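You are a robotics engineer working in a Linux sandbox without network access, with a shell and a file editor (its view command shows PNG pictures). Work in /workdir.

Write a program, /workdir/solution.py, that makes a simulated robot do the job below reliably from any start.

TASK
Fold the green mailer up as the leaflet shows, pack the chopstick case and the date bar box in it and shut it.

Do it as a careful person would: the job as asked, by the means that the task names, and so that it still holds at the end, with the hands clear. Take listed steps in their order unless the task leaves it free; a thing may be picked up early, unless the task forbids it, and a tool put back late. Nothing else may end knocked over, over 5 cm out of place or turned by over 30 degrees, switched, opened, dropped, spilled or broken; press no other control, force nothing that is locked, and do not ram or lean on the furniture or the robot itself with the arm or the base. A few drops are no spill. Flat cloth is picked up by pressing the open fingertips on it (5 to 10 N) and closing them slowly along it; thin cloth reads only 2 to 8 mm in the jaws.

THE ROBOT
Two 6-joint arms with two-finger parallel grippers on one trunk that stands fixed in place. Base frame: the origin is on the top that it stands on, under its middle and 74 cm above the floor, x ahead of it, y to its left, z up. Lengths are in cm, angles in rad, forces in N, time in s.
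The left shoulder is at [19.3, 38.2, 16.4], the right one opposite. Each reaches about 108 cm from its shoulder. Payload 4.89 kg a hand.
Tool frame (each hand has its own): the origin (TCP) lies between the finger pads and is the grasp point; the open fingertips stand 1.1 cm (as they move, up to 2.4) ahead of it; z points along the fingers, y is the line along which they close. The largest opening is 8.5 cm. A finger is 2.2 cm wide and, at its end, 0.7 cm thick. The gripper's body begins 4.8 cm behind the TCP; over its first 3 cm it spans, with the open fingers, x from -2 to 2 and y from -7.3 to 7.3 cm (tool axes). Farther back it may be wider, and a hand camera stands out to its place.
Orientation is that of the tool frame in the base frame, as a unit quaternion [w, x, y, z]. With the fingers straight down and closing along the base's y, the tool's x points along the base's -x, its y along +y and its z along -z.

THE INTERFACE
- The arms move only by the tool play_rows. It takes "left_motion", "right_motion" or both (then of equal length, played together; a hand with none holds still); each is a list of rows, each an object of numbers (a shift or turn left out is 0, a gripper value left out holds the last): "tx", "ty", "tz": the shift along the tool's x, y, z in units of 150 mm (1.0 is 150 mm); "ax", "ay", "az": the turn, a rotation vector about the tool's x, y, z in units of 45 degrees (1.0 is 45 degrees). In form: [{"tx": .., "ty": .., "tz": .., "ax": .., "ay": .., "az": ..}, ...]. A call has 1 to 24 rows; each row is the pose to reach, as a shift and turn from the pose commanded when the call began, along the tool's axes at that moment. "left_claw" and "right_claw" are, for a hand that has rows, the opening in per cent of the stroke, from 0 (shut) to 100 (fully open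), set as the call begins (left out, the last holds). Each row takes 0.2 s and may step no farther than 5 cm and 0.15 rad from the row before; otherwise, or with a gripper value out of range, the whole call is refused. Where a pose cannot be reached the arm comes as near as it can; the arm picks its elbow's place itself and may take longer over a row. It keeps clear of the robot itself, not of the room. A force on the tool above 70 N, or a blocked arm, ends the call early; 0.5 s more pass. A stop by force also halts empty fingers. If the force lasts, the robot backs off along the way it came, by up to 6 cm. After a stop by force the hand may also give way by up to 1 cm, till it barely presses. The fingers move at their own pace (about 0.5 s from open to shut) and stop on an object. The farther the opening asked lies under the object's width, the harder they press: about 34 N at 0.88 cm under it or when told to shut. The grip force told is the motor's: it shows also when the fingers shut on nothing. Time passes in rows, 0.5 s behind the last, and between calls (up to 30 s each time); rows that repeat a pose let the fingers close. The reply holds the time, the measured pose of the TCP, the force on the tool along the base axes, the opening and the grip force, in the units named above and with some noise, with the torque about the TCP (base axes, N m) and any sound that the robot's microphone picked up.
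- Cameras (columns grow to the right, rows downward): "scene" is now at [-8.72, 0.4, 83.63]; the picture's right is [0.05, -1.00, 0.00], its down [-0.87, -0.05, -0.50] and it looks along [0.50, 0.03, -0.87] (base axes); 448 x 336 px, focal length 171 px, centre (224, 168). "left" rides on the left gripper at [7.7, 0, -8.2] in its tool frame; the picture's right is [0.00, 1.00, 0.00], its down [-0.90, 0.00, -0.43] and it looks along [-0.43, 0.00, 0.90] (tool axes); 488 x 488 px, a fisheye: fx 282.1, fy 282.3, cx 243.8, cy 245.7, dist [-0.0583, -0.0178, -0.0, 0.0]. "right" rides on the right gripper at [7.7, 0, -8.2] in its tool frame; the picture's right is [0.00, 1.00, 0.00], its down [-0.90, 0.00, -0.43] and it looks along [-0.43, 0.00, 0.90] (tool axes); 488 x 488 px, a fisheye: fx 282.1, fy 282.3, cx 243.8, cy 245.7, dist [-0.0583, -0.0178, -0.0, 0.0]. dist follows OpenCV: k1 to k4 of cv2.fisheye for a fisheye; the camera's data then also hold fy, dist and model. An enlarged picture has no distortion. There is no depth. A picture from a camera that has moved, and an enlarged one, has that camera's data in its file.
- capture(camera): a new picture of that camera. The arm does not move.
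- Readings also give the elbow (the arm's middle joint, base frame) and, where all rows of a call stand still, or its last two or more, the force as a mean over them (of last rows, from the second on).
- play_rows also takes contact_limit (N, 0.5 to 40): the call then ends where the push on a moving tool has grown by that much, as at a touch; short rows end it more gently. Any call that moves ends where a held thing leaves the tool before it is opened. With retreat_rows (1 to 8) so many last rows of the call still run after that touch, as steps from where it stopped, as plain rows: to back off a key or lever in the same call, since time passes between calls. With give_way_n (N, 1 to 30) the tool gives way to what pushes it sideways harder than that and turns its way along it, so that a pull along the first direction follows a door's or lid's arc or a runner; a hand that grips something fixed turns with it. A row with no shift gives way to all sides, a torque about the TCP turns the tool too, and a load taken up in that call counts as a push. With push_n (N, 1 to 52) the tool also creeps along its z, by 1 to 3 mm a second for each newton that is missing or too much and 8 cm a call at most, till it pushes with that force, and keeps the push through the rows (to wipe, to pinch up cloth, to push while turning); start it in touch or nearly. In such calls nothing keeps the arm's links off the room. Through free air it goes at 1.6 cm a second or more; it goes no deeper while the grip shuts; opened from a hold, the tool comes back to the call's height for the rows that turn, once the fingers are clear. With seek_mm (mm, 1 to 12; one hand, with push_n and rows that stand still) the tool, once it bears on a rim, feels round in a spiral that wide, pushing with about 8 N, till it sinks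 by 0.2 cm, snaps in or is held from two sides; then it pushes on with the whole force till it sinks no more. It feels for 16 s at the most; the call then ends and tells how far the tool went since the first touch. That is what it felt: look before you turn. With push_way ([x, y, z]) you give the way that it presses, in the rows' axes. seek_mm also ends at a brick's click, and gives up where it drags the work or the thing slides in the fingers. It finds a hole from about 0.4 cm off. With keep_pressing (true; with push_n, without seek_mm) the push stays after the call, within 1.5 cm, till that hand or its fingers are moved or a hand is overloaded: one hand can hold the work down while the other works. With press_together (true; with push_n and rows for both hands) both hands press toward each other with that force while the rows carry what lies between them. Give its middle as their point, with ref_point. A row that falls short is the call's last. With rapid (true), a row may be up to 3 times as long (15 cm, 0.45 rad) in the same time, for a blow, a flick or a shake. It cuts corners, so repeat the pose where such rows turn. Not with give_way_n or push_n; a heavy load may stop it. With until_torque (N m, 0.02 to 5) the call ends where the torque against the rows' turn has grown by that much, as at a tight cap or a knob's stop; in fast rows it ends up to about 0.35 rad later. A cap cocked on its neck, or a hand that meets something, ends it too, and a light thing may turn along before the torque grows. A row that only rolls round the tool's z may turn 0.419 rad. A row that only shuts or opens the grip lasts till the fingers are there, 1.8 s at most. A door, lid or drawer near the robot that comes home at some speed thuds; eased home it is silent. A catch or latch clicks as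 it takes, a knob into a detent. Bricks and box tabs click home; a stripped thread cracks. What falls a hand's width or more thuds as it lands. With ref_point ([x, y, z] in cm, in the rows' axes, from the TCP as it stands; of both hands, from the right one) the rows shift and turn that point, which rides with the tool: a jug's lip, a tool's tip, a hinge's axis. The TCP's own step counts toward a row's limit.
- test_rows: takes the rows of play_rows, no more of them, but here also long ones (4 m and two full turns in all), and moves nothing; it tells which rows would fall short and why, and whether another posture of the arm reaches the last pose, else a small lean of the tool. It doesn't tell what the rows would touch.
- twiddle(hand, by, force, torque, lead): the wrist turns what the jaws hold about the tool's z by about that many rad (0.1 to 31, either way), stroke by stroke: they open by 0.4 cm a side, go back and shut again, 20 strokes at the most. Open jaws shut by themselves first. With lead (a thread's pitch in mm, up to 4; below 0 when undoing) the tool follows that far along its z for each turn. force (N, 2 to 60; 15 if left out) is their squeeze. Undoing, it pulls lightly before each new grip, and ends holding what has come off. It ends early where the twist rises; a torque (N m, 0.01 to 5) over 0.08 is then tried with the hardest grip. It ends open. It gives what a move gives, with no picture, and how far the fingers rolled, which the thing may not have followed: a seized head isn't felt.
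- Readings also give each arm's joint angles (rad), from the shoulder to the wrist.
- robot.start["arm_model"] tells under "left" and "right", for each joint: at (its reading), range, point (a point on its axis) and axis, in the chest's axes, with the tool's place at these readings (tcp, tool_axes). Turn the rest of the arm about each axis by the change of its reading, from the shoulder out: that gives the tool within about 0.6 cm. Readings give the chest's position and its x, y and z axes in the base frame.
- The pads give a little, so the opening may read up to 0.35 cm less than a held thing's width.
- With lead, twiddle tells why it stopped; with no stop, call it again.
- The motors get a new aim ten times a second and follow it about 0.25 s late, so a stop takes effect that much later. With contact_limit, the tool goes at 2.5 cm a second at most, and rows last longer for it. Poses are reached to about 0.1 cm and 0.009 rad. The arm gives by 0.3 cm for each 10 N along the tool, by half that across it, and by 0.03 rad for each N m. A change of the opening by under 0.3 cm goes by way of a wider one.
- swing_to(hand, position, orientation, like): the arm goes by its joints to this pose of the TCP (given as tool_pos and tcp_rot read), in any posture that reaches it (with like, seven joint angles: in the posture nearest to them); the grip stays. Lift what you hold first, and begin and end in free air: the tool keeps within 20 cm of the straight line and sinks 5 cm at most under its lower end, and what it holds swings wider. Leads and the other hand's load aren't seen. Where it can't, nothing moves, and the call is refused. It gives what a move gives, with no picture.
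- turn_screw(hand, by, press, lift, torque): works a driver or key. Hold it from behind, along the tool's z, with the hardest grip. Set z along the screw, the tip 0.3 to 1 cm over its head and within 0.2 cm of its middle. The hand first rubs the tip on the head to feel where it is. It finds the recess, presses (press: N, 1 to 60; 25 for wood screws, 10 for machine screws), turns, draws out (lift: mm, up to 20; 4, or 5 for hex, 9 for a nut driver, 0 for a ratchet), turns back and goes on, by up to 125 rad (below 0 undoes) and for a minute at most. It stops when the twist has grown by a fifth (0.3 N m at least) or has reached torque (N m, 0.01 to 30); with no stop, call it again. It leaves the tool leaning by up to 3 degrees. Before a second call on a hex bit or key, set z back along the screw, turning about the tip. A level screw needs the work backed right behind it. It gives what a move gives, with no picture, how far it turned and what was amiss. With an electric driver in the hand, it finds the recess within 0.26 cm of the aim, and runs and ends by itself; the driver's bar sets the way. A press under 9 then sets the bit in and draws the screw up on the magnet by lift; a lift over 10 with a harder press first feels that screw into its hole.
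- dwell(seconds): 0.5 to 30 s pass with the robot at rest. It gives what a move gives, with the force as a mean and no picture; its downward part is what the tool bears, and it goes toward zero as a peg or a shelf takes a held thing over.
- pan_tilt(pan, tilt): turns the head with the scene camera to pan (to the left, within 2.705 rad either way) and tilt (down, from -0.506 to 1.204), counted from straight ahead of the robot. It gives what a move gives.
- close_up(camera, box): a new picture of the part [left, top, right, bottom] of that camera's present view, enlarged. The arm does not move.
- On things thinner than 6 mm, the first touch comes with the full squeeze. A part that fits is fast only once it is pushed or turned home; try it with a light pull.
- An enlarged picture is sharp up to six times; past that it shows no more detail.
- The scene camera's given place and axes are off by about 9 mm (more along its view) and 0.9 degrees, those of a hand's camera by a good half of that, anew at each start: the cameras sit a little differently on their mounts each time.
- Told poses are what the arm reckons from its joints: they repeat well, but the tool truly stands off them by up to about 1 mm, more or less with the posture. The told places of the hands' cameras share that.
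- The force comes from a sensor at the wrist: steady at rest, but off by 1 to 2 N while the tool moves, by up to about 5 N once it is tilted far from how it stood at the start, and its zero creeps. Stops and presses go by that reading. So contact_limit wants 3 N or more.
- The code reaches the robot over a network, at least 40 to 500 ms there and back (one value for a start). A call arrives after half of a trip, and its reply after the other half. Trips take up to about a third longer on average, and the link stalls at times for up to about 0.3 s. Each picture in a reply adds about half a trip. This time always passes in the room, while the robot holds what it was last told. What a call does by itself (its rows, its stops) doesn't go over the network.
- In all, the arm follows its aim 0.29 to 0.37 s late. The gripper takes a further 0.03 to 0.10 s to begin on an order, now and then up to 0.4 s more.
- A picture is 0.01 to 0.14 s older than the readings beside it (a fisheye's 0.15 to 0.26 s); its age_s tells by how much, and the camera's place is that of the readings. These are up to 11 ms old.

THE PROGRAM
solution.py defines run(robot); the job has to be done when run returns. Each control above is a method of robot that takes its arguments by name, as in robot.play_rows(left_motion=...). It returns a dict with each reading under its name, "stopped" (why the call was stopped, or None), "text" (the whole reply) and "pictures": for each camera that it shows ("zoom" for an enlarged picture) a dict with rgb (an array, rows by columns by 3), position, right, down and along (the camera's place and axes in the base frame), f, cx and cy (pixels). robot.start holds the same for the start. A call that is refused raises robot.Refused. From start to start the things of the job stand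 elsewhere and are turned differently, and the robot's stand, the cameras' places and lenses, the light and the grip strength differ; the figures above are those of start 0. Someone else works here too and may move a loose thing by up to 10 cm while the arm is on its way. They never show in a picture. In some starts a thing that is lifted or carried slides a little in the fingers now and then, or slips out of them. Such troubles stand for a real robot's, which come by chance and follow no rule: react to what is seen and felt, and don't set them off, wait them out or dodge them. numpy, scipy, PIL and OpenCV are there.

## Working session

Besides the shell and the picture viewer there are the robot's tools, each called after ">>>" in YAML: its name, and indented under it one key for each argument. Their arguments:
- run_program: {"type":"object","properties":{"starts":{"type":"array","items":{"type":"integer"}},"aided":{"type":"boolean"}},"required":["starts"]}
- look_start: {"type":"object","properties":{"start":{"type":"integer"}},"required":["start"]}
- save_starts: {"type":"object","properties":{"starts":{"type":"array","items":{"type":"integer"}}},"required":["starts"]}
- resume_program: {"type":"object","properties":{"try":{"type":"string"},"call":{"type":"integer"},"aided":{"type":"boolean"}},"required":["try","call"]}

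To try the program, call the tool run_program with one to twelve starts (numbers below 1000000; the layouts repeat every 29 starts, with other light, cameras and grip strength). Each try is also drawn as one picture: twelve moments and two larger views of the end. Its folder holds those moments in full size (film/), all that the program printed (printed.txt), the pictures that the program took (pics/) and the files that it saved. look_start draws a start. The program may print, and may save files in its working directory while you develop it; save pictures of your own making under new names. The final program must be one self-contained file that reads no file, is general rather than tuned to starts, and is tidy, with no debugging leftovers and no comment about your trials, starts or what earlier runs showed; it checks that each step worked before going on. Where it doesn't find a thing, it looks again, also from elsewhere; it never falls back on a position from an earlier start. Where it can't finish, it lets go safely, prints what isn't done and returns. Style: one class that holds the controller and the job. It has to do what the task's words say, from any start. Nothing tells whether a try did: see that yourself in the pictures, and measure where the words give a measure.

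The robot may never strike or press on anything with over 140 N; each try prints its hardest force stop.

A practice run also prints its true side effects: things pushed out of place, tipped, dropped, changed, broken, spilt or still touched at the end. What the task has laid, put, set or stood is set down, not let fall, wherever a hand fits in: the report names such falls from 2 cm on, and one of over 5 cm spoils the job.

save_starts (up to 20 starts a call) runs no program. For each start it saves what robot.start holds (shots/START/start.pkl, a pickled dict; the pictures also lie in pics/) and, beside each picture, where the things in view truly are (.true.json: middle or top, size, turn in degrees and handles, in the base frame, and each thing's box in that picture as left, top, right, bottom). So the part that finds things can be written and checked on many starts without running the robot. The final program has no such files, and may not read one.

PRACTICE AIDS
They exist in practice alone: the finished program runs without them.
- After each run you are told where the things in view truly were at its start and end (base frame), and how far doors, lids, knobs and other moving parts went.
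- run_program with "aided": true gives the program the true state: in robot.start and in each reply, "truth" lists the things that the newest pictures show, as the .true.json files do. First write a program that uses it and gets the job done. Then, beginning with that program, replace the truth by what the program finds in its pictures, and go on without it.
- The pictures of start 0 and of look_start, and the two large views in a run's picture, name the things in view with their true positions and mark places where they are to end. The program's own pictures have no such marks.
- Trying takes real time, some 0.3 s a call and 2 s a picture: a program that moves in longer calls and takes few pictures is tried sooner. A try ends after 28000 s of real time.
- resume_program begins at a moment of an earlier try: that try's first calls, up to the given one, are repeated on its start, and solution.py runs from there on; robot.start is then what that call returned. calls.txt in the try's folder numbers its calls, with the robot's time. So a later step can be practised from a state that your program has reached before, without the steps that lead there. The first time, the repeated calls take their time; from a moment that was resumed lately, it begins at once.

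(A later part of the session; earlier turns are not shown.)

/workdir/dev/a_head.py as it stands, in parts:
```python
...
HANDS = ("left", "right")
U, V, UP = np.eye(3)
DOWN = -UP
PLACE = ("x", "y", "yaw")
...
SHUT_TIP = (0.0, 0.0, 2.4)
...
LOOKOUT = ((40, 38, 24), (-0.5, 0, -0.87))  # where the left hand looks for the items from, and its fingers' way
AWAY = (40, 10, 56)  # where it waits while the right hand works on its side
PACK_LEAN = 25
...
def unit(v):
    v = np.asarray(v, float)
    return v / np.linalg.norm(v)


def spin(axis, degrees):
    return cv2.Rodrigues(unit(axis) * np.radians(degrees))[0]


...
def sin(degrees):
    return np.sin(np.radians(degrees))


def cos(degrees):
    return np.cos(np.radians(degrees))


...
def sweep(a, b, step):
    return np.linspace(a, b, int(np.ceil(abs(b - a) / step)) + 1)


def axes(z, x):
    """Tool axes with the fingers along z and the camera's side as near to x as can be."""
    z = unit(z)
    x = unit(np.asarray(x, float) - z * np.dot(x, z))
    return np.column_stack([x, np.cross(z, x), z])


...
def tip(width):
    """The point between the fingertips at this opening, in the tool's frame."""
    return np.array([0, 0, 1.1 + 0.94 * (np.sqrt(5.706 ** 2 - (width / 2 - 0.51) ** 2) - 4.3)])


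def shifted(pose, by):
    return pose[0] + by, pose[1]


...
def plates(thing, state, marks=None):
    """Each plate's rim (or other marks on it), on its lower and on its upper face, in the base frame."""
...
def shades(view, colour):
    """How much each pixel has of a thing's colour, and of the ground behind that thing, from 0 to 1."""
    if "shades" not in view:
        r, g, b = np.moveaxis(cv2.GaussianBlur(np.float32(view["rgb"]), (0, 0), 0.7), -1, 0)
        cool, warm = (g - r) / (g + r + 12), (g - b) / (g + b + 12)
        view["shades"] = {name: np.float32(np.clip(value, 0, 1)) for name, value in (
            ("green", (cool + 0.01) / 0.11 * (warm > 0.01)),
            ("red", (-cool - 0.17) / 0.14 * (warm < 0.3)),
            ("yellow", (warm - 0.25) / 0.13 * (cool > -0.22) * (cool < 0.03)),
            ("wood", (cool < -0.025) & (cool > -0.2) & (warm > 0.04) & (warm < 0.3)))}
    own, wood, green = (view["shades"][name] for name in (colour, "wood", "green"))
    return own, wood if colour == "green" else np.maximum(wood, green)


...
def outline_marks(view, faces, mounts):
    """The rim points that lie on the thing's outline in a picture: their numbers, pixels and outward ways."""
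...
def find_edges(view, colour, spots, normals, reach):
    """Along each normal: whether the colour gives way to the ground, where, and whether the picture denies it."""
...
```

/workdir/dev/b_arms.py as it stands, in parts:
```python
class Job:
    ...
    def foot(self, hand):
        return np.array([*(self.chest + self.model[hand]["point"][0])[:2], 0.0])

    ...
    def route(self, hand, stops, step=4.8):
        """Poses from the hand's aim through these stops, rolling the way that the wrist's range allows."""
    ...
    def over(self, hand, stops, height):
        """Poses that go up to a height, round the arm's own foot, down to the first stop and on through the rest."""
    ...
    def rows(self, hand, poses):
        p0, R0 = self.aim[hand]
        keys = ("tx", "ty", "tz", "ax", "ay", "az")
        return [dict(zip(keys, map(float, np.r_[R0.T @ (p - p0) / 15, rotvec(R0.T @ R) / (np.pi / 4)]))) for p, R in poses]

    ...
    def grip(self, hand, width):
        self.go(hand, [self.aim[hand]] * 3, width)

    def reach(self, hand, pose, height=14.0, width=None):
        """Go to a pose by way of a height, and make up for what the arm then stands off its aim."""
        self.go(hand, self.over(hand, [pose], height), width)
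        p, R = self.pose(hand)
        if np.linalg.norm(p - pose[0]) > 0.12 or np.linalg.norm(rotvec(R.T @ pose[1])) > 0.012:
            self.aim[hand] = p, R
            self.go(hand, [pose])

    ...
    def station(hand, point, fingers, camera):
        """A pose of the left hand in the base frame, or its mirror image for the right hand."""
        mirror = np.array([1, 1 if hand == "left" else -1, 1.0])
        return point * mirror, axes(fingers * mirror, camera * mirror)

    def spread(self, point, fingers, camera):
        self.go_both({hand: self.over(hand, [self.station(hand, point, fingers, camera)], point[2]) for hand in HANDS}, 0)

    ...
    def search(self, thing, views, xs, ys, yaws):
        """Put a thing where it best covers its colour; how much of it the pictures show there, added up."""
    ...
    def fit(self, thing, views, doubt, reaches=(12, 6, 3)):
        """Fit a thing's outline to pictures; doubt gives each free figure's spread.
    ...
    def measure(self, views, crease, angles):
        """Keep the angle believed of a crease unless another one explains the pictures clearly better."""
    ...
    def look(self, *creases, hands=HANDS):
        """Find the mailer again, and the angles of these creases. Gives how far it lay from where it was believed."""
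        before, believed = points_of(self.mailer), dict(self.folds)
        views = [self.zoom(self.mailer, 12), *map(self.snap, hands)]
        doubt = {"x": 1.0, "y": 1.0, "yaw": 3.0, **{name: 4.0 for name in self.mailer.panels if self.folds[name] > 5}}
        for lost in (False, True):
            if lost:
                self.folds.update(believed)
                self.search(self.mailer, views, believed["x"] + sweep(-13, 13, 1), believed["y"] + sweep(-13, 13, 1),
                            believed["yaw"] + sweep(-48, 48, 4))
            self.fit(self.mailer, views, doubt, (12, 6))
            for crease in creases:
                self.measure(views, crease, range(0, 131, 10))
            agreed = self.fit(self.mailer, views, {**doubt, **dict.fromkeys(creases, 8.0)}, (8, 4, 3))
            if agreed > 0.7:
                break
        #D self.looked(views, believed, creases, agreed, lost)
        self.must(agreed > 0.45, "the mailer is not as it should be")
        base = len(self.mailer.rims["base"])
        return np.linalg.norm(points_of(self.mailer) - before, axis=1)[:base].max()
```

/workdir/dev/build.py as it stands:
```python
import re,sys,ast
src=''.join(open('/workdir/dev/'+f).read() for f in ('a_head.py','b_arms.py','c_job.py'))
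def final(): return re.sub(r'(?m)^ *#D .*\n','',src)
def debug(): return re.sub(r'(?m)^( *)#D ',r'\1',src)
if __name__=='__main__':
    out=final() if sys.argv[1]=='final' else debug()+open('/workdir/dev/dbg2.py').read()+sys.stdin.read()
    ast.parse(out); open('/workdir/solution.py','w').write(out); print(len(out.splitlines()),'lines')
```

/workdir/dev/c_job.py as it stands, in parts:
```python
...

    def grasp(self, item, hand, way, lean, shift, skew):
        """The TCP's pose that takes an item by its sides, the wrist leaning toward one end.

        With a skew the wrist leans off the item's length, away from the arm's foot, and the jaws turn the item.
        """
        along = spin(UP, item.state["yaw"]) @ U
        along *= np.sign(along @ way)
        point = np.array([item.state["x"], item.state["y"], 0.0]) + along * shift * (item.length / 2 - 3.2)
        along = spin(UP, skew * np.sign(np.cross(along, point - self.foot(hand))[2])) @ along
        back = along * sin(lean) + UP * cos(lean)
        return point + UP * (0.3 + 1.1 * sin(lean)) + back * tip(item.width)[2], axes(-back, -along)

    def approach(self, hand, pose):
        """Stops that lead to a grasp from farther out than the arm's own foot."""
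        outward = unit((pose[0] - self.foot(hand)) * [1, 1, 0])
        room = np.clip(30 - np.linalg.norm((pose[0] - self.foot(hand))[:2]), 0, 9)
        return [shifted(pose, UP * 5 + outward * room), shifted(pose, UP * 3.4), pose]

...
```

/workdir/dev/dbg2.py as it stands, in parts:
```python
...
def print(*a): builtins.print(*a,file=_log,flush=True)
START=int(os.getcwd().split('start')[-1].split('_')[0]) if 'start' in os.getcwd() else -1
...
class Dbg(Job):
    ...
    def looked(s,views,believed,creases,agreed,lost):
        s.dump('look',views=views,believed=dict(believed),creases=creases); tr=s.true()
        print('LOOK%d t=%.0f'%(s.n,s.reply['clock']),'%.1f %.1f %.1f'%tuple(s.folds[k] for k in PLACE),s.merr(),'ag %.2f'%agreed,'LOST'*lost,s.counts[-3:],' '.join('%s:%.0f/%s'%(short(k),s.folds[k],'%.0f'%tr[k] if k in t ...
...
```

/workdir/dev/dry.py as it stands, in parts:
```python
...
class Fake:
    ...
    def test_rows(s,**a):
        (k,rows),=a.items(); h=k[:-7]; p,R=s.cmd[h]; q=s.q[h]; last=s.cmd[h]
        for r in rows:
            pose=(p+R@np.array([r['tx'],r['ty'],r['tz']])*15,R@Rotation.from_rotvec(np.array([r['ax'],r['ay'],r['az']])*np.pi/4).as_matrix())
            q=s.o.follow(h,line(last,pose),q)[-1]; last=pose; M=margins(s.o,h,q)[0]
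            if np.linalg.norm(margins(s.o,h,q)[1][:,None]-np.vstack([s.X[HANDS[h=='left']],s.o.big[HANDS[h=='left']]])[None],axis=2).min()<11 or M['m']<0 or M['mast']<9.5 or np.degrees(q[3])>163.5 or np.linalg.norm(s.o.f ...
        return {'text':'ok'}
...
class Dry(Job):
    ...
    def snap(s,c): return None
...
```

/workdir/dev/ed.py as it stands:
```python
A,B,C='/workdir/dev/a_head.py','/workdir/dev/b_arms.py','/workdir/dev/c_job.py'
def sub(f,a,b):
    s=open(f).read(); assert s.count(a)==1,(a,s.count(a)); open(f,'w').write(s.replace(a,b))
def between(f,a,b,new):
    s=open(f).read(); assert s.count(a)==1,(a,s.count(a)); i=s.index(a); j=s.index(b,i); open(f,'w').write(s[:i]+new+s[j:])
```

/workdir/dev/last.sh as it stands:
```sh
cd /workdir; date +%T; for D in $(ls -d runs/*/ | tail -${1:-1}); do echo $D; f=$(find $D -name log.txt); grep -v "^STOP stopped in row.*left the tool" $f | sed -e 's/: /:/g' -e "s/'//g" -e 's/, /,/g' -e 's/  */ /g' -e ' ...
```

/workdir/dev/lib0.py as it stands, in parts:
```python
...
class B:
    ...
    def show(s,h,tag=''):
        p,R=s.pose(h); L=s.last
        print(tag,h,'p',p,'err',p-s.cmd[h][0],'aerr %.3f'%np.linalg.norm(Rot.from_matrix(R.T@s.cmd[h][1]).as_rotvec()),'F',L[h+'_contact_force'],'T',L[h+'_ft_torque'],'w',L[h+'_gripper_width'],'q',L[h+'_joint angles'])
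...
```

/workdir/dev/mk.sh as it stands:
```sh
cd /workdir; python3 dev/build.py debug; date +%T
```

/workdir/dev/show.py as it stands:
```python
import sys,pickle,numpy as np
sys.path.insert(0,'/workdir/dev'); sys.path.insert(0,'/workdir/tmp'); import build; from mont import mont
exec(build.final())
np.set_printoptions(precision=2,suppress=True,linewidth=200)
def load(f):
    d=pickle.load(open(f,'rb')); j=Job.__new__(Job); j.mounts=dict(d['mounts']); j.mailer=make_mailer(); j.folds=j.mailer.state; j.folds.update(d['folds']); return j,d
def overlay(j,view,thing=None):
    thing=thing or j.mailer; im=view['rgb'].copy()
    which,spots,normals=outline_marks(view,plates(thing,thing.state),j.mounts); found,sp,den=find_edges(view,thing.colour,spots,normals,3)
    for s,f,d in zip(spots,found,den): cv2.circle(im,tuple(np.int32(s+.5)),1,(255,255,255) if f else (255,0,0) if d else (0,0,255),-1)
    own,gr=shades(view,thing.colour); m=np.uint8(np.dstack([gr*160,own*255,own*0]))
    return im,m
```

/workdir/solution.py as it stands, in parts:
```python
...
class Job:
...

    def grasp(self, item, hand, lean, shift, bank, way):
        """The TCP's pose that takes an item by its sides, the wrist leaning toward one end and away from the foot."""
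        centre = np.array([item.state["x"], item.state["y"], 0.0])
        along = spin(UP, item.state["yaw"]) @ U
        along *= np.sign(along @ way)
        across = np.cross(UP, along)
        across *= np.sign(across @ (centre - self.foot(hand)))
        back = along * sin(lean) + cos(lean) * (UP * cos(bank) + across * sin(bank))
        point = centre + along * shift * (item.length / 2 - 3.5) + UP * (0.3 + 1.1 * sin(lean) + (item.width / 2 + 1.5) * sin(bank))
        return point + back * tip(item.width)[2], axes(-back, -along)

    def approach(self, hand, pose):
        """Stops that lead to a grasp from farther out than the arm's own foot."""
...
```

```bash
cd /workdir; python3 - <<'E'
exec(open('dev/ed.py').read())
between(C,'    def grasp(self','    def approach(','''    def grasp(self, item, hand, lean, shift, bank, way):
        """The TCP's pose that takes an item by its sides, the wrist leaning toward one end and away from the foot."""
        centre = np.array([item.state["x"], item.state["y"], 0.0])
        along = spin(UP, item.state["yaw"]) @ U
        along *= np.sign(along @ way)
        across = np.cross(UP, along)
        across *= np.sign(across @ (centre - self.foot(hand)))
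        back = along * sin(lean) + cos(lean) * (UP * cos(bank) + across * sin(bank))
        height = 0.3 + 1.1 * sin(lean) + (item.width / 2 + 1.0) * sin(abs(bank))
        return centre + along * shift * (item.length / 2 - 3.2) + UP * height + back * tip(item.width)[2], axes(-back, -along)

''')
sub(A,'AWAY = (40, 10, 56)','AWAY = (4, 21, 68)')
between(A,'''        cool, warm = (g - r)''','''    own, wood, green =''','''        cool, warm = (g - r) / (g + r + 12), (g - b) / (g + b + 12)
        light = np.percentile(g, 85)
        view["shades"] = {name: np.float32(np.clip(value, 0, 1)) for name, value in (
            ("green", (cool + 0.01) / 0.11 * (warm > 0.01) * (g > 0.05 * light)),
            ("red", (-cool - 0.17) / 0.14 * (warm < 0.3)),
            ("yellow", (warm - 0.25) / 0.13 * (cool > -0.22) * (cool < 0.03)),
            ("wood", (cool < -0.025) & (cool > -0.2) & (warm > 0.04) & (warm < 0.3) & (g > 0.3 * light)))}
''')
between(B,'''        for lost in (False, True):''','''        #D self.looked(views, believed''','''        results = []
        for lost in (False, True):
            if lost:
                self.folds.update(believed)
                self.search(self.mailer, views, believed["x"] + sweep(-13, 13, 1), believed["y"] + sweep(-13, 13, 1),
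                            believed["yaw"] + sweep(-48, 48, 4))
            self.fit(self.mailer, views, doubt, (12, 6))
            for crease in creases:
                self.measure(views, crease, range(0, 131, 10))
            agreed = self.fit(self.mailer, views, {**doubt, **dict.fromkeys(creases, 8.0)}, (8, 4, 3))
            results.append((agreed, dict(self.folds)))
            if agreed > 0.8:
                break
        agreed, folds = max(results, key=lambda result: result[0])
        self.folds.update(folds)
''')
E
cat > tmp/v1.py <<'E'
exec(open('dev/show.py').read())
import glob
for f in sorted(glob.glob('runs/038*/look*.pkl')):
    j,d=load(f)
    if 'start0/look14' in f: j.folds.update(d['believed']); j.folds['back']=51
    j.counts=None; out=[]
    for v in d['views'][-3:]:
        w,s,n=outline_marks(v,plates(j.mailer,j.folds),j.mounts); fo,_,de=find_edges(v,'green',s,n,3); out.append((int(fo.sum()),int(de.sum())))
    print(f[14:-4],out,end=' | ')
E
python3 tmp/v1.py
bash dev/mk.sh <<'E'
def main(b,robot):
    b.keep=False; b.spread(*LOOKOUT,-U); [b.snap(c) for c in HANDS]
    T={t['name']:t for t in robot.start['truth']}; T.update(b.T)
    for th,n in ((b.mailer,'green mailer'),(b.bar,'date bar box'),(b.case,'chopstick case')): th.state.update(zip(PLACE,(*T[n]['centre'][:2],T[n]['yaw'])))
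    it=b.case if START in (12,17,16,10,21) else b.bar
    near,far=HANDS if it.state['y']>0 else HANDS[::-1]; along=spin(UP,it.state['yaw'])@U
    import io
    def ok(hand,st):
        pose=b.grasp(it,hand,*st); outward=unit((pose[0]-b.foot(hand))*[1,1,0]); path=b.over(hand,b.approach(hand,pose),14)+[shifted(pose,-0.6*outward)]
        picks = np.unique(np.linspace(0, len(path) - 1, 24).round().astype(int))
        t=robot.test_rows(**{hand + "_motion": b.rows(hand, [path[k] for k in picks])})["text"]
        if 'fall short' not in t: return 'OK'
        n=t.split('fall short: row ')[1].split(' (')[0].split(',')
        return ('o' if 'other arm' in t else 'b' if 'body' in t else 'r')+str(len(n))
    for hand,styles in ((near,((12,0,0),(15,1,0),(25,1,0),(40,1,0),(50,1,0),(50,1,10),(60,1,0),(60,1,12))),(far,((0,0,0),(12,0,0),(20,1,0),(30,1,0),(12,0,-12),(20,1,-12),(30,1,-12),(45,1,-12),(45,1,0),(20,1,12)))):
        if hand==far: b.reach(near,b.station(near,AWAY,DOWN,V)); print(b.reply[near+'_elbow'])
        b.grip(hand,it.width+2)
        for way in (along,-along):
            print(hand,'%.0f'%np.degrees(np.arctan2(way[1],way[0])),' '.join('%d,%d,%d:'%s+ok(hand,(*s,way)) for s in styles if way[0]>-.3 or s[0]<=15))
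E
```

```text
0/look01 [(231, 0), (194, 0), (334, 0)] | 0/look10 [(385, 0), (149, 6), (147, 0)] | 0/look11 [(282, 0), (141, 0)] | 0/look12 [(181, 5), (158, 7), (109, 0)] | 0/look13 [(164, 3), (118, 1)] | 0/look14 [(187, 5), (122, 2)] | 11/look01 [(180, 13), (232, 0), (307, 4)] | 11/look02 [(182, 12), (237, 0), (312, 4)] | 11/look03 [(179, 13), (231, 0), (311, 4)] | 17/look01 [(188, 0), (232, 0), (324, 0)] | 18/look01 [(205, 0), (248, 0), (351, 0)] | 18/look06 [(380, 2), (173, 1), (177, 0)] | 18/look07 [(290, 2), (176, 0)] | 2/look01 [(172, 0), (226, 0), (313, 0)] | 9/look01 [(246, 0), (170, 0), (335, 0)] | 9/look06 [(358, 0), (161, 0), (157, 0)] | 9/look07 [(285, 0), (141, 2)] | 9/look08 [(186, 3), (146, 0), (136, 1)] | 9/look09 [(148, 6), (122, 2)] | 9/look10 [(221, 2), (116, 0)] | 9/look11 [(245, 0), (69, 0), (160, 4)] | 9/look12 [(125, 1), (183, 0)] | 1211 lines
18:26:08
```

>>> run_program:
  starts: [2,7,12,13,17,16,21,11]
  aided: true

```text
start 2: the program ran to its end; ended at 14 s after 29 calls; force stops 0; side effects: none; picture: runs/039_start2/film.png
truly, at the start (base frame, cm): green mailer middle [24.6, -4.5, 0.2], turned 110.0 degrees; chopstick case middle [22.0, -38.6, 1.0], turned -6.0 degrees; green mailer inside top [24.2, -4.6, 0.3], turned 110.0 degrees; date bar box middle [8.9, 26.8, 1.0], turned 23.0 degrees
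truly, at the end (base frame, cm): green mailer middle [24.6, -4.5, 0.2], turned 110.0 degrees; chopstick case middle [22.0, -38.6, 1.0], turned -6.0 degrees; green mailer inside top [24.2, -4.6, 0.3], turned 110.0 degrees; date bar box middle [8.9, 26.8, 1.0], turned 23.0 degrees; green mailer left inner wall middle [31.6, -24.3, 0.2], turned to 0.0 degrees (shut 90.0, open 0.0); green mailer left wall top middle [30.4, -20.9, 0.2], turned to 0.0 degrees (shut 90.0, open 0.0); green mailer left outer wall middle [29.2, -17.4, 0.2], turned to 0.0 degrees (shut 90.0, open 0.0); green mailer left front ear middle [37.9, -13.4, 0.2], turned to -0.0 degrees (shut 90.0, open 0.0); green mailer left back ear middle [19.8, -19.9, 0.2], turned to 0.0 degrees (shut 90.0, open 0.0); green mailer left lid wing middle [10.2, -22.1, 0.2], turned to 0.0 degrees (shut 90.0, open 0.0); green mailer front wall middle [33.7, -1.3, 0.2], turned to 0.0 degrees (shut 90.0, open 0.0)
truly, parts that move: green mailer left inner wall turns from 90 (shut) to 0 (open) degrees: 0 at the start, 0 to 0 on the way, 0 at the end; green mailer left wall top turns from 90 (shut) to 0 (open) degrees: 0 at the start, 0 to 0 on the way, 0 at the end; green mailer left outer wall turns from 90 (shut) to 0 (open) degrees: 0 at the start, 0 to 0 on the way, 0 at the end; green mailer left front ear turns from 90 (shut) to 0 (open) degrees: -0 at the start, -0 to -0 on the way, -0 at the end; green mailer left back ear turns from 90 (shut) to 0 (open) degrees: 0 at the start, 0 to 0 on the way, 0 at the end; green mailer right front ear turns from 90 (shut) to 0 (open) degrees: -0 at the start, -0 to -0 on the way, -0 at the end; green mailer right inner wall turns from 90 (shut) to 0 (open) degrees: 0 at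 the start, 0 to 0 on the way, 0 at the end; green mailer right wall top turns from 90 (shut) to 0 (open) degrees: 0 at the start, 0 to 0 on the way, 0 at the end

start 7: the program ran to its end; ended at 13 s after 29 calls; force stops 0; side effects: none; picture: runs/039_start7/film.png
truly, at the start (base frame, cm): green mailer middle [21.1, -7.8, 0.2], turned 55.0 degrees; chopstick case middle [27.0, -36.6, 1.0], turned 98.0 degrees; green mailer inside top [20.8, -7.6, 0.3], turned 55.0 degrees; date bar box middle [1.8, 28.1, 1.0], turned 3.0 degrees; green mailer left front ear middle [21.6, -23.9, 0.2], turned to -0.0 degrees (shut 90.0, open 0.0); green mailer front wall middle [29.1, -13.4, 0.2], turned to 0.0 degrees (shut 90.0, open 0.0); green mailer right front ear middle [36.3, -2.8, 0.2], turned to -0.0 degrees (shut 90.0, open 0.0); green mailer left outer wall middle [13.2, -19.1, 0.2], turned to 0.0 degrees (shut 90.0, open 0.0)
truly, at the end (base frame, cm): green mailer middle [21.1, -7.8, 0.2], turned 55.0 degrees; chopstick case middle [27.0, -36.6, 1.0], turned 98.0 degrees; green mailer inside top [20.8, -7.6, 0.3], turned 55.0 degrees; date bar box middle [1.8, 28.1, 1.0], turned 3.0 degrees; green mailer left front ear middle [21.6, -23.9, 0.2], turned to -0.0 degrees (shut 90.0, open 0.0); green mailer front wall middle [29.1, -13.4, 0.2], turned to 0.0 degrees (shut 90.0, open 0.0); green mailer left outer wall middle [13.2, -19.1, 0.2], turned to 0.0 degrees (shut 90.0, open 0.0); green mailer left wall top middle [11.1, -22.1, 0.2], turned to 0.0 degrees (shut 90.0, open 0.0); green mailer left inner wall middle [9.1, -25.1, 0.2], turned to 0.0 degrees (shut 90.0, open 0.0); green mailer right front ear middle [36.3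, -2.8, 0.2], turned to -0.0 degrees (shut 90.0, open 0.0)
truly, parts that move: green mailer left front ear turns from 90 (shut) to 0 (open) degrees: -0 at the start, -0 to -0 on the way, -0 at the end; green mailer front wall turns from 90 (shut) to 0 (open) degrees: 0 at the start, 0 to 0 on the way, 0 at the end; green mailer right front ear turns from 90 (shut) to 0 (open) degrees: -0 at the start, -0 to -0 on the way, -0 at the end; green mailer left outer wall turns from 90 (shut) to 0 (open) degrees: 0 at the start, 0 to 0 on the way, 0 at the end; green mailer right inner wall turns from 90 (shut) to 0 (open) degrees: 0 at the start, 0 to 0 on the way, 0 at the end; green mailer right wall top turns from 90 (shut) to 0 (open) degrees: 0 at the start, 0 to 0 on the way, 0 at the end; green mailer left wall top turns from 90 (shut) to 0 (open) degrees: 0 at the start, 0 to 0 on the way, 0 at the end; green mailer left inner wall turns from 90 (shut) to 0 (open) degrees: 0 at the start, 0 to 0 on the way, 0 at the end

start 12: the program ran to its end; ended at 13 s after 29 calls; force stops 0; side effects: none; picture: runs/039_start12/film.png
truly, at the start (base frame, cm): green mailer middle [24.9, 0.6, 0.2], turned 83.0 degrees; chopstick case middle [3.7, -27.5, 1.0], turned 166.0 degrees; green mailer inside top [24.5, 0.7, 0.3], turned 83.0 degrees; date bar box middle [28.9, 41.9, 1.0], turned 20.0 degrees; green mailer front wall middle [34.5, -0.6, 0.2], turned to 0.0 degrees (shut 90.0, open 0.0); green mailer left front ear middle [32.8, -13.3, 0.2], turned to -0.0 degrees (shut 90.0, open 0.0); orange lipstick middle [15.0, 112.0, 3.2], turned 90.0 degrees; green mailer right front ear middle [36.0, 12.2, 0.2], turned to -0.0 degrees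 (shut 90.0, open 0.0)
truly, at the end (base frame, cm): green mailer middle [24.9, 0.6, 0.2], turned 83.0 degrees; chopstick case middle [3.7, -27.5, 1.0], turned 166.0 degrees; green mailer inside top [24.5, 0.7, 0.3], turned 83.0 degrees; date bar box middle [28.9, 41.9, 1.0], turned 20.0 degrees; green mailer right inner wall middle [27.4, 21.5, 0.2], turned to 0.0 degrees (shut 90.0, open 0.0); green mailer right wall top middle [27.0, 17.9, 0.2], turned to 0.0 degrees (shut 90.0, open 0.0); green mailer right front ear middle [36.0, 12.2, 0.2], turned to -0.0 degrees (shut 90.0, open 0.0); green mailer right outer wall middle [26.5, 14.2, 0.2], turned to 0.0 degrees (shut 90.0, open 0.0); green mailer right back ear middle [16.9, 14.6, 0.2], turned to 0.0 degrees (shut 90.0, open 0.0)
truly, parts that move: green mailer front wall turns from 90 (shut) to 0 (open) degrees: 0 at the start, 0 to 0 on the way, 0 at the end; green mailer left front ear turns from 90 (shut) to 0 (open) degrees: -0 at the start, -0 to -0 on the way, -0 at the end; green mailer right front ear turns from 90 (shut) to 0 (open) degrees: -0 at the start, -0 to -0 on the way, -0 at the end; green mailer right inner wall turns from 90 (shut) to 0 (open) degrees: 0 at the start, 0 to 0 on the way, 0 at the end; green mailer right wall top turns from 90 (shut) to 0 (open) degrees: 0 at the start, 0 to 0 on the way, 0 at the end; green mailer left inner wall turns from 90 (shut) to 0 (open) degrees: 0 at the start, 0 to 0 on the way, 0 at the end; green mailer right outer wall turns from 90 (shut) to 0 (open) degrees: 0 at the start, 0 to 0 on the way, 0 at the end; green mailer left wall top turns from 90 (shut) to 0 (open) degrees: 0 at the start, 0 to 0 on the way, 0 at the end

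start 13: the program ran to its end; ended at 12 s after 29 calls; force stops 0; side effects: none; picture: runs/039_start13/film.png
truly, at the start (base frame, cm): green mailer middle [26.2, 4.2, 0.2], turned 107.0 degrees; chopstick case middle [20.8, -36.7, 1.0], turned 30.0 degrees; green mailer inside top [25.8, 4.1, 0.3], turned 107.0 degrees; date bar box middle [4.8, 26.1, 1.0], turned 28.0 degrees; green mailer left front ear middle [39.1, -5.3, 0.2], turned to -0.0 degrees (shut 90.0, open 0.0); green mailer left inner wall middle [32.3, -15.9, 0.2], turned to 0.0 degrees (shut 90.0, open 0.0); green mailer left wall top middle [31.2, -12.4, 0.2], turned to 0.0 degrees (shut 90.0, open 0.0); green mailer left outer wall middle [30.2, -8.9, 0.2], turned to 0.0 degrees (shut 90.0, open 0.0); green mailer front wall middle [35.5, 7.1, 0.2], turned to 0.0 degrees (shut 90.0, open 0.0); green mailer left back ear middle [20.7, -10.9, 0.2], turned to 0.0 degrees (shut 90.0, open 0.0)
truly, at the end (base frame, cm): green mailer middle [26.2, 4.2, 0.2], turned 107.0 degrees; chopstick case middle [20.8, -36.7, 1.0], turned 30.0 degrees; green mailer inside top [25.8, 4.1, 0.3], turned 107.0 degrees; date bar box middle [4.8, 26.1, 1.0], turned 28.0 degrees; green mailer left inner wall middle [32.3, -15.9, 0.2], turned to 0.0 degrees (shut 90.0, open 0.0); green mailer left wall top middle [31.2, -12.4, 0.2], turned to 0.0 degrees (shut 90.0, open 0.0); green mailer left outer wall middle [30.2, -8.9, 0.2], turned to 0.0 degrees (shut 90.0, open 0.0); green mailer left front ear middle [39.1, -5.3, 0.2], turned to -0.0 degrees (shut 90.0, open 0.0); green mailer left back ear middle [20.7, -10.9, 0.2], turned to 0.0 degrees (shut 90.0, open 0.0)
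truly, parts that move: green mailer left front ear turns from 90 (shut) to 0 (open) degrees: -0 at the start, -0 to -0 on the way, -0 at the end; green mailer left inner wall turns from 90 (shut) to 0 (open) degrees: 0 at the start, 0 to 0 on the way, 0 at the end; green mailer left wall top turns from 90 (shut) to 0 (open) degrees: 0 at the start, 0 to 0 on the way, 0 at the end; green mailer left outer wall turns from 90 (shut) to 0 (open) degrees: 0 at the start, 0 to 0 on the way, 0 at the end; green mailer front wall turns from 90 (shut) to 0 (open) degrees: 0 at the start, 0 to 0 on the way, 0 at the end; green mailer left back ear turns from 90 (shut) to 0 (open) degrees: 0 at the start, 0 to 0 on the way, 0 at the end; green mailer right front ear turns from 90 (shut) to 0 (open) degrees: -0 at the start, -0 to -0 on the way, -0 at the end; green mailer right inner wall turns from 90 (shut) to 0 (open) degrees: 0 at the start, 0 to 0 on the way, 0 at the end

start 17: the program ran to its end; ended at 19 s after 42 calls; force stops 0; side effects: none; picture: runs/039_start17/film.png
truly, at the start (base frame, cm): green mailer middle [28.4, -8.7, 0.2], turned 64.0 degrees; chopstick case middle [18.8, -42.3, 1.0], turned 93.0 degrees; green mailer inside top [28.0, -8.5, 0.3], turned 64.0 degrees; date bar box middle [3.2, 21.0, 1.0], turned -24.0 degrees; green mailer right front ear middle [42.6, -1.3, 0.2], turned to -0.0 degrees (shut 90.0, open 0.0); green mailer right inner wall middle [37.5, 10.2, 0.2], turned to 0.0 degrees (shut 90.0, open 0.0); green mailer right wall top middle [36.0, 7.0, 0.2], turned to 0.0 degrees (shut 90.0, open 0.0); green mailer right outer wall middle [34.3, 3.7, 0.2], turned to 0.0 degrees (shut 90.0, open 0.0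); green mailer front wall middle [37.1, -12.9, 0.2], turned to 0.0 degrees (shut 90.0, open 0.0); green mailer right back ear middle [25.3, 7.1, 0.2], turned to 0.0 degrees (shut 90.0, open 0.0)
truly, at the end (base frame, cm): green mailer middle [28.4, -8.7, 0.2], turned 64.0 degrees; chopstick case middle [18.8, -42.3, 1.0], turned 93.0 degrees; green mailer inside top [28.0, -8.5, 0.3], turned 64.0 degrees; date bar box middle [3.2, 21.0, 1.0], turned -24.0 degrees; green mailer right inner wall middle [37.5, 10.2, 0.2], turned to 0.0 degrees (shut 90.0, open 0.0); green mailer right wall top middle [36.0, 7.0, 0.2], turned to 0.0 degrees (shut 90.0, open 0.0); green mailer right back ear middle [25.3, 7.1, 0.2], turned to 0.0 degrees (shut 90.0, open 0.0); green mailer right outer wall middle [34.3, 3.7, 0.2], turned to 0.0 degrees (shut 90.0, open 0.0); green mailer right lid wing middle [16.0, 10.4, 0.2], turned to 0.0 degrees (shut 90.0, open 0.0)
truly, parts that move: green mailer right front ear turns from 90 (shut) to 0 (open) degrees: -0 at the start, -0 to -0 on the way, -0 at the end; green mailer right inner wall turns from 90 (shut) to 0 (open) degrees: 0 at the start, 0 to 0 on the way, 0 at the end; green mailer right wall top turns from 90 (shut) to 0 (open) degrees: 0 at the start, 0 to 0 on the way, 0 at the end; green mailer right outer wall turns from 90 (shut) to 0 (open) degrees: 0 at the start, 0 to 0 on the way, 0 at the end; green mailer front wall turns from 90 (shut) to 0 (open) degrees: 0 at the start, 0 to 0 on the way, 0 at the end; green mailer right back ear turns from 90 (shut) to 0 (open) degrees: 0 at the start, 0 to 0 on the way, 0 at the end; green mailer left front ear turns from 90 (shut) to 0 (open) degrees: -0 at the start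, -0 to -0 on the way, -0 at the end; green mailer left inner wall turns from 90 (shut) to 0 (open) degrees: 0 at the start, 0 to 0 on the way, 0 at the end

start 16: the program ran to its end; ended at 21 s after 29 calls; force stops 0; side effects: none; picture: runs/039_start16/film.png
truly, at the start (base frame, cm): green mailer middle [21.5, 2.3, 0.2], turned 72.0 degrees; chopstick case middle [13.5, -28.6, 1.0], turned -35.0 degrees; green mailer inside top [21.1, 2.4, 0.3], turned 72.0 degrees; date bar box middle [32.9, 35.9, 1.0], turned 33.0 degrees; green mailer right inner wall middle [28.1, 22.2, 0.2], turned to 0.0 degrees (shut 90.0, open 0.0); green mailer right front ear middle [34.7, 11.4, 0.2], turned to -0.0 degrees (shut 90.0, open 0.0); green mailer right wall top middle [27.0, 18.8, 0.2], turned to 0.0 degrees (shut 90.0, open 0.0); green mailer right outer wall middle [25.8, 15.3, 0.2], turned to 0.0 degrees (shut 90.0, open 0.0)
truly, at the end (base frame, cm): green mailer middle [21.5, 2.3, 0.2], turned 72.0 degrees; chopstick case middle [13.5, -28.6, 1.0], turned -35.0 degrees; green mailer inside top [21.1, 2.4, 0.3], turned 72.0 degrees; date bar box middle [32.9, 35.9, 1.0], turned 33.0 degrees; green mailer right inner wall middle [28.1, 22.2, 0.2], turned to 0.0 degrees (shut 90.0, open 0.0); green mailer right wall top middle [27.0, 18.8, 0.2], turned to 0.0 degrees (shut 90.0, open 0.0); green mailer right outer wall middle [25.8, 15.3, 0.2], turned to 0.0 degrees (shut 90.0, open 0.0); green mailer right front ear middle [34.7, 11.4, 0.2], turned to -0.0 degrees (shut 90.0, open 0.0); green mailer right back ear middle [16.4, 17.5, 0.2], turned to 0.0 degrees (shut 90.0, open 0.0); green mailer right lid wing middle [6.8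, 19.5, 0.2], turned to 0.0 degrees (shut 90.0, open 0.0)
truly, parts that move: green mailer right inner wall turns from 90 (shut) to 0 (open) degrees: 0 at the start, 0 to 0 on the way, 0 at the end; green mailer right front ear turns from 90 (shut) to 0 (open) degrees: -0 at the start, -0 to -0 on the way, -0 at the end; green mailer right wall top turns from 90 (shut) to 0 (open) degrees: 0 at the start, 0 to 0 on the way, 0 at the end; green mailer right outer wall turns from 90 (shut) to 0 (open) degrees: 0 at the start, 0 to 0 on the way, 0 at the end; green mailer left front ear turns from 90 (shut) to 0 (open) degrees: -0 at the start, -0 to -0 on the way, -0 at the end; green mailer right back ear turns from 90 (shut) to 0 (open) degrees: 0 at the start, 0 to 0 on the way, 0 at the end; green mailer left inner wall turns from 90 (shut) to 0 (open) degrees: 0 at the start, 0 to 0 on the way, 0 at the end; green mailer left wall top turns from 90 (shut) to 0 (open) degrees: 0 at the start, 0 to 0 on the way, 0 at the end

start 21: the program ran to its end; ended at 17 s after 30 calls; force stops 0; side effects: none; picture: runs/039_start21/film.png
truly, at the start (base frame, cm): green mailer middle [26.3, 6.7, 0.2], turned 76.0 degrees; chopstick case middle [3.9, -20.8, 1.0], turned -32.0 degrees; green mailer inside top [25.9, 6.8, 0.3], turned 76.0 degrees; date bar box middle [24.3, 36.4, 1.0], turned -160.0 degrees; green mailer front wall middle [35.7, 4.3, 0.2], turned to 0.0 degrees (shut 90.0, open 0.0); green mailer left front ear middle [32.4, -8.2, 0.2], turned to -0.0 degrees (shut 90.0, open 0.0); green mailer right front ear middle [38.7, 16.8, 0.2], turned to -0.0 degrees (shut 90.0, open 0.0); green mailer left outer wall middle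 [22.9, -6.6, 0.2], turned to 0.0 degrees (shut 90.0, open 0.0); green mailer left wall top middle [22.0, -10.2, 0.2], turned to 0.0 degrees (shut 90.0, open 0.0); green mailer right outer wall middle [29.6, 20.0, 0.2], turned to 0.0 degrees (shut 90.0, open 0.0); green mailer left inner wall middle [21.1, -13.7, 0.2], turned to 0.0 degrees (shut 90.0, open 0.0); green mailer right wall top middle [30.5, 23.5, 0.2], turned to 0.0 degrees (shut 90.0, open 0.0)
truly, at the end (base frame, cm): green mailer middle [26.3, 6.7, 0.2], turned 76.0 degrees; chopstick case middle [3.9, -20.8, 1.0], turned -32.0 degrees; green mailer inside top [25.9, 6.8, 0.3], turned 76.0 degrees; date bar box middle [24.3, 36.4, 1.0], turned -160.0 degrees; green mailer right inner wall middle [31.4, 27.0, 0.2], turned to 0.0 degrees (shut 90.0, open 0.0); green mailer right wall top middle [30.5, 23.5, 0.2], turned to 0.0 degrees (shut 90.0, open 0.0); green mailer right outer wall middle [29.6, 20.0, 0.2], turned to 0.0 degrees (shut 90.0, open 0.0); green mailer right front ear middle [38.7, 16.8, 0.2], turned to -0.0 degrees (shut 90.0, open 0.0); green mailer right back ear middle [20.1, 21.5, 0.2], turned to 0.0 degrees (shut 90.0, open 0.0); green mailer right lid wing middle [10.3, 22.8, 0.2], turned to 0.0 degrees (shut 90.0, open 0.0); green mailer front wall middle [35.7, 4.3, 0.2], turned to 0.0 degrees (shut 90.0, open 0.0); green mailer back wall middle [16.8, 9.0, 0.2], turned to -0.0 degrees (shut 90.0, open 0.0)
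truly, parts that move: green mailer front wall turns from 90 (shut) to 0 (open) degrees: 0 at the start, 0 to 0 on the way, 0 at the end; green mailer left front ear turns from 90 (shut) to 0 (open) degrees: -0 at the start, -0 to -0 on the way, -0 at the end; green mailer right front ear turns from 90 (shut) to 0 (open) degrees: -0 at the start, -0 to -0 on the way, -0 at the end; green mailer left outer wall turns from 90 (shut) to 0 (open) degrees: 0 at the start, 0 to 0 on the way, 0 at the end; green mailer left wall top turns from 90 (shut) to 0 (open) degrees: 0 at the start, 0 to 0 on the way, 0 at the end; green mailer right outer wall turns from 90 (shut) to 0 (open) degrees: 0 at the start, 0 to 0 on the way, 0 at the end; green mailer left inner wall turns from 90 (shut) to 0 (open) degrees: 0 at the start, 0 to 0 on the way, 0 at the end; green mailer right wall top turns from 90 (shut) to 0 (open) degrees: 0 at the start, 0 to 0 on the way, 0 at the end

start 11: the program ran to its end; ended at 15 s after 29 calls; force stops 0; side effects: none; picture: runs/039_start11/film.png
truly, at the start (base frame, cm): green mailer middle [26.2, -7.1, 0.2], turned 113.0 degrees; chopstick case middle [23.6, -37.5, 1.0], turned 165.0 degrees; green mailer inside top [25.9, -7.3, 0.3], turned 113.0 degrees; date bar box middle [19.5, 36.1, 1.0], turned -131.0 degrees; green mailer right front ear middle [29.9, 8.5, 0.2], turned to -0.0 degrees (shut 90.0, open 0.0); green mailer front wall middle [35.2, -3.2, 0.2], turned to 0.0 degrees (shut 90.0, open 0.0); green mailer left front ear middle [40.2, -15.1, 0.2], turned to -0.0 degrees (shut 90.0, open 0.0)
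truly, at the end (base frame, cm): green mailer middle [26.2, -7.1, 0.2], turned 113.0 degrees; chopstick case middle [23.6, -37.5, 1.0], turned 165.0 degrees; green mailer inside top [25.9, -7.3, 0.3], turned 113.0 degrees; date bar box middle [19.5, 36.1, 1.0], turned -131.0 degrees; green mailer left inner wall middle [34.6, -26.4, 0.2], turned to 0.0 degrees (shut 90.0, open 0.0); green mailer left wall top middle [33.2, -23.1, 0.2], turned to 0.0 degrees (shut 90.0, open 0.0); green mailer left outer wall middle [31.7, -19.7, 0.2], turned to 0.0 degrees (shut 90.0, open 0.0); green mailer left front ear middle [40.2, -15.1, 0.2], turned to -0.0 degrees (shut 90.0, open 0.0); green mailer left back ear middle [22.5, -22.8, 0.2], turned to 0.0 degrees (shut 90.0, open 0.0); green mailer left lid wing middle [13.1, -25.6, 0.2], turned to 0.0 degrees (shut 90.0, open 0.0); green mailer front wall middle [35.2, -3.2, 0.2], turned to 0.0 degrees (shut 90.0, open 0.0); green mailer back wall middle [17.3, -11.0, 0.2], turned to -0.0 degrees (shut 90.0, open 0.0)
truly, parts that move: green mailer right front ear turns from 90 (shut) to 0 (open) degrees: -0 at the start, -0 to -0 on the way, -0 at the end; green mailer front wall turns from 90 (shut) to 0 (open) degrees: 0 at the start, 0 to 0 on the way, 0 at the end; green mailer left front ear turns from 90 (shut) to 0 (open) degrees: -0 at the start, -0 to -0 on the way, -0 at the end; green mailer left inner wall turns from 90 (shut) to 0 (open) degrees: 0 at the start, 0 to 0 on the way, 0 at the end; green mailer left wall top turns from 90 (shut) to 0 (open) degrees: 0 at the start, 0 to 0 on the way, 0 at the end; green mailer left outer wall turns from 90 (shut) to 0 (open) degrees: 0 at the start, 0 to 0 on the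 way, 0 at the end; green mailer left back ear turns from 90 (shut) to 0 (open) degrees: 0 at the start, 0 to 0 on the way, 0 at the end; green mailer left lid wing turns from 90 (shut) to 0 (open) degrees: 0 at the start, 0 to 0 on the way, 0 at the end
```

```bash
cd /workdir; bash dev/last.sh 8 200 | grep -v " s [a-z_]*$"
```

```text
18:27:55
runs/039_start11/
left -131 12,0,0:b4 15,1,0:b4
left 49 12,0,0:b4 15,1,0:b4 25,1,0:b3 40,1,0:b3 50,1,0:OK 50,1,10:OK 60,1,0:OK 60,1,12:OK
[-1.18,51.42,57.2]
right -131 0,0,0:r9 12,0,0:r8 12,0,-12:r8
right 49 0,0,0:o4 12,0,0:b2 20,1,0:OK 30,1,0:r6 12,0,-12:OK 20,1,-12:OK 30,1,-12:r4 45,1,-12:r7 45,1,0:r8 20,1,12:r6
END t=13
runs/039_start12/
right 166 12,0,0:b3 15,1,0:b3
right -14 12,0,0:b4 15,1,0:b4 25,1,0:b7 40,1,0:b7 50,1,0:b6 50,1,10:b4 60,1,0:b7 60,1,12:b5
[-1.08,-51.31,57.31]
left 166 0,0,0:r6 12,0,0:r6 12,0,-12:r6
left -14 0,0,0:o6 12,0,0:o6 20,1,0:o6 30,1,0:o6 12,0,-12:o5 20,1,-12:b2 30,1,-12:b2 45,1,-12:b2 45,1,0:o6 20,1,12:o6
END t=12
runs/039_start13/
left 28 12,0,0:b4 15,1,0:b6 25,1,0:b7 40,1,0:b7 50,1,0:b7 50,1,10:b7 60,1,0:b8 60,1,12:b7
left -152 12,0,0:b3 15,1,0:b2
[-1.08,51.29,57.31]
right 28 0,0,0:o6 12,0,0:o6 20,1,0:o6 30,1,0:o6 12,0,-12:o5 20,1,-12:o3 30,1,-12:o6 45,1,-12:o6 45,1,0:o6 20,1,12:o6
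right -152 0,0,0:r7 12,0,0:r7 12,0,-12:r7
END t=11
runs/039_start16/
right -35 12,0,0:b4 15,1,0:b4 25,1,0:b4 40,1,0:b3 50,1,0:b3 50,1,10:b2 60,1,0:b2 60,1,12:OK
right 145 12,0,0:b4 15,1,0:b3
[-1.11,-51.3,57.29]
left -35 0,0,0:b2 12,0,0:b2 20,1,0:b2 30,1,0:OK 12,0,-12:OK 20,1,-12:OK 30,1,-12:OK 45,1,-12:OK 45,1,0:OK 20,1,12:o4
left 145 0,0,0:r7 12,0,0:r7 12,0,-12:r7
END t=16
runs/039_start17/
right 93 12,0,0:b4 15,1,0:b4 25,1,0:b3 40,1,0:b3 50,1,0:b3 50,1,10:b2 60,1,0:b3 60,1,12:b2
right -87 12,0,0:b4 15,1,0:b4 25,1,0:b4 40,1,0:b3 50,1,0:b3 50,1,10:b2 60,1,0:OK 60,1,12:OK
[-1.02,-51.21,57.3]
left 93 0,0,0:o6 12,0,0:o6 20,1,0:o5 30,1,0:o5 12,0,-12:o6 20,1,-12:o6 30,1,-12:o6 45,1,-12:b3 45,1,0:b3 20,1,12:b2
left -87 0,0,0:o6 12,0,0:o6 20,1,0:r8 30,1,0:r9 12,0,-12:o7 20,1,-12:r7 30,1,-12:r8 45,1,-12:r10 45,1,0:r10 20,1,12:r8
END t=15
runs/039_start2/
left 23 12,0,0:b4 15,1,0:b4 25,1,0:b4 40,1,0:b4 50,1,0:b4 50,1,10:b3 60,1,0:b3 60,1,12:b3
left -157 12,0,0:b3 15,1,0:b3
[-1.0,51.3,57.3]
right 23 0,0,0:o5 12,0,0:o5 20,1,0:o4 30,1,0:b2 12,0,-12:OK 20,1,-12:b2 30,1,-12:b2 45,1,-12:b2 45,1,0:b3 20,1,12:o6
right -157 0,0,0:r6 12,0,0:r7 12,0,-12:r7
END t=12
runs/039_start21/
right -32 12,0,0:b3 15,1,0:b4 25,1,0:b4 40,1,0:b4 50,1,0:b4 50,1,10:b4 60,1,0:b6 60,1,12:b4
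right 148 12,0,0:b1 15,1,0:OK
[-0.81,-51.01,57.42]
left -32 0,0,0:OK 12,0,0:OK 20,1,0:OK 30,1,0:OK 12,0,-12:OK 20,1,-12:OK 30,1,-12:OK 45,1,-12:OK 45,1,0:OK 20,1,12:OK
left 148 0,0,0:r8 12,0,0:r7 12,0,-12:r7
END t=14
runs/039_start7/
left 3 12,0,0:b4 15,1,0:b4 25,1,0:b7 40,1,0:b7 50,1,0:b7 50,1,10:b6 60,1,0:b7 60,1,12:b7
left -177 12,0,0:b3 15,1,0:b3
[-1.19,51.4,57.19]
right 3 0,0,0:o6 12,0,0:o6 20,1,0:o6 30,1,0:o6 12,0,-12:o6 20,1,-12:o6 30,1,-12:o6 45,1,-12:o6 45,1,0:o6 20,1,12:o6
right -177 0,0,0:o5 12,0,0:o6 12,0,-12:o5
END t=11
```

```bash
cd /workdir; bash dev/mk.sh <<'E'
def main(b,robot):
    b.keep=False; b.spread(*LOOKOUT,-U); hand='left'; foot=b.foot(hand)
    for bearing in (-90,0):
      out=spin(UP,bearing)@U; tang=np.cross(UP,out)
      b.reach(hand,(foot+out*30+UP*12,axes(DOWN,tang if bearing else -tang)),20)
      for roll,cam in (('in',-out),('out',out),('t+',tang),('t-',-tang)):
        res=[]
        for tl in (-20,0,20):
          for lean in (25,35,45,55):
            R=axes(DOWN-out*np.tan(np.radians(lean))-tang*np.tan(np.radians(tl)),cam); rs=[24,20,18,17,16,15,14,13,12,11,10]
            poses=[(foot+out*r+UP*(0.3+1.1*sin(lean))-R@SHUT_TIP,R) for r in rs]
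            lead=b.route(hand,[shifted(poses[0],UP*6)]); lead=[lead[k] for k in np.linspace(0,len(lead)-1,8).round().astype(int)]
            t=robot.test_rows(left_motion=b.rows(hand,lead+poses))['text']
            bad=[int(x) for x in t.split('fall short: row ')[1].split(' (')[0].split(',')] if 'fall short' in t else []
            ok=[r for k,r in enumerate(rs) if k+9 not in bad]
            res.append('%d-%d'%(min(ok),max(ok)) if ok else '-')
          res.append('|')
        print(bearing,roll,' '.join(res))
E
```

```text
1210 lines
18:29:00
```

>>> run_program:
  starts: [4]

```text
start 4: the program ran to its end; ended at 37 s after 101 calls; force stops 0; side effects: none; picture: runs/040_start4/film.png
truly, at the start (base frame, cm): green mailer middle [25.6, 5.9, 0.2], turned 100.0 degrees; chopstick case middle [24.5, -31.5, 1.0], turned 32.0 degrees; green mailer inside top [25.2, 5.8, 0.3], turned 100.0 degrees; date bar box middle [26.3, 36.0, 1.0], turned 27.0 degrees; green mailer left front ear middle [37.2, -5.2, 0.2], turned to -0.0 degrees (shut 90.0, open 0.0); green mailer front wall middle [35.2, 7.5, 0.2], turned to 0.0 degrees (shut 90.0, open 0.0); green mailer left inner wall middle [29.1, -14.9, 0.2], turned to 0.0 degrees (shut 90.0, open 0.0); green mailer left wall top middle [28.5, -11.3, 0.2], turned to 0.0 degrees (shut 90.0, open 0.0); green mailer left outer wall middle [27.9, -7.7, 0.2], turned to 0.0 degrees (shut 90.0, open 0.0); green mailer right front ear middle [32.9, 20.1, 0.2], turned to -0.0 degrees (shut 90.0, open 0.0); green mailer right inner wall middle [22.1, 26.6, 0.2], turned to 0.0 degrees (shut 90.0, open 0.0); green mailer right wall top middle [22.7, 23.0, 0.2], turned to 0.0 degrees (shut 90.0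, open 0.0); green mailer right outer wall middle [23.3, 19.4, 0.2], turned to 0.0 degrees (shut 90.0, open 0.0); green mailer left back ear middle [18.2, -8.4, 0.2], turned to 0.0 degrees (shut 90.0, open 0.0)
truly, at the end (base frame, cm): green mailer middle [25.6, 5.9, 0.2], turned 100.0 degrees; chopstick case middle [24.5, -31.5, 1.0], turned 32.0 degrees; green mailer inside top [25.2, 5.8, 0.3], turned 100.0 degrees; date bar box middle [26.3, 36.0, 1.0], turned 27.0 degrees; green mailer right inner wall middle [22.1, 26.6, 0.2], turned to 0.0 degrees (shut 90.0, open 0.0); green mailer right front ear middle [32.9, 20.1, 0.2], turned to -0.0 degrees (shut 90.0, open 0.0); green mailer right wall top middle [22.7, 23.0, 0.2], turned to 0.0 degrees (shut 90.0, open 0.0); green mailer right outer wall middle [23.3, 19.4, 0.2], turned to 0.0 degrees (shut 90.0, open 0.0); green mailer left inner wall middle [29.1, -14.9, 0.2], turned to 0.0 degrees (shut 90.0, open 0.0); green mailer right back ear middle [14.0, 16.9, 0.2], turned to 0.0 degrees (shut 90.0, open 0.0); green mailer front wall middle [35.2, 7.5, 0.2], turned to 0.0 degrees (shut 90.0, open 0.0); green mailer left wall top middle [28.5, -11.3, 0.2], turned to 0.0 degrees (shut 90.0, open 0.0); green mailer left outer wall middle [27.9, -7.7, 0.2], turned to 0.0 degrees (shut 90.0, open 0.0); green mailer left front ear middle [37.2, -5.2, 0.2], turned to -0.0 degrees (shut 90.0, open 0.0); green mailer right lid wing middle [4.5, 14.2, 0.2], turned to 0.0 degrees (shut 90.0, open 0.0); green mailer left back ear middle [18.2, -8.4, 0.2], turned to 0.0 degrees (shut 90.0, open 0.0)
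truly, parts that move: green mailer left front ear turns from 90 (shut) to 0 (open) degrees: -0 at the start, -0 to -0 on the way, -0 at the end; green mailer front wall turns from 90 (shut) to 0 (open) degrees: 0 at the start, 0 to 0 on the way, 0 at the end; green mailer left inner wall turns from 90 (shut) to 0 (open) degrees: 0 at the start, 0 to 0 on the way, 0 at the end; green mailer left wall top turns from 90 (shut) to 0 (open) degrees: 0 at the start, 0 to 0 on the way, 0 at the end; green mailer left outer wall turns from 90 (shut) to 0 (open) degrees: 0 at the start, 0 to 0 on the way, 0 at the end; green mailer right front ear turns from 90 (shut) to 0 (open) degrees: -0 at the start, -0 to -0 on the way, -0 at the end; green mailer right inner wall turns from 90 (shut) to 0 (open) degrees: 0 at the start, 0 to 0 on the way, 0 at the end; green mailer right wall top turns from 90 (shut) to 0 (open) degrees: 0 at the start, 0 to 0 on the way, 0 at the end
```

```bash
cd /workdir; bash dev/last.sh 1 200
```

```text
18:31:01
runs/040_start4/
-90 in 12-24 10-18 - - | 13-24 10-24 10-24 10-24 | 13-24 10-24 10-24 10-24 |
-90 out - - - - | - - - - | - - - - |
-90 t+ 12-24 10-18 - - | 12-24 10-24 10-24 10-24 | 12-24 10-24 10-24 10-24 |
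-90 t- 12-24 10-18 - - | - - - 10-24 | - - - - |
0 in 12-24 10-24 10-24 10-24 | 13-24 10-24 10-24 10-24 | 13-24 10-24 10-24 10-24 |
0 out 12-14 - - - | 12-24 10-24 10-24 10-24 | 13-24 10-24 10-24 10-24 |
0 t+ - - - - | 12-24 10-24 10-24 10-24 | 12-24 10-24 10-24 10-24 |
0 t- 12-24 10-24 10-24 10-24 | 12-24 10-24 10-24 10-24 | 14-24 11-24 10-24 10-24 |
END t=28
101 37.3 s test_rows
```

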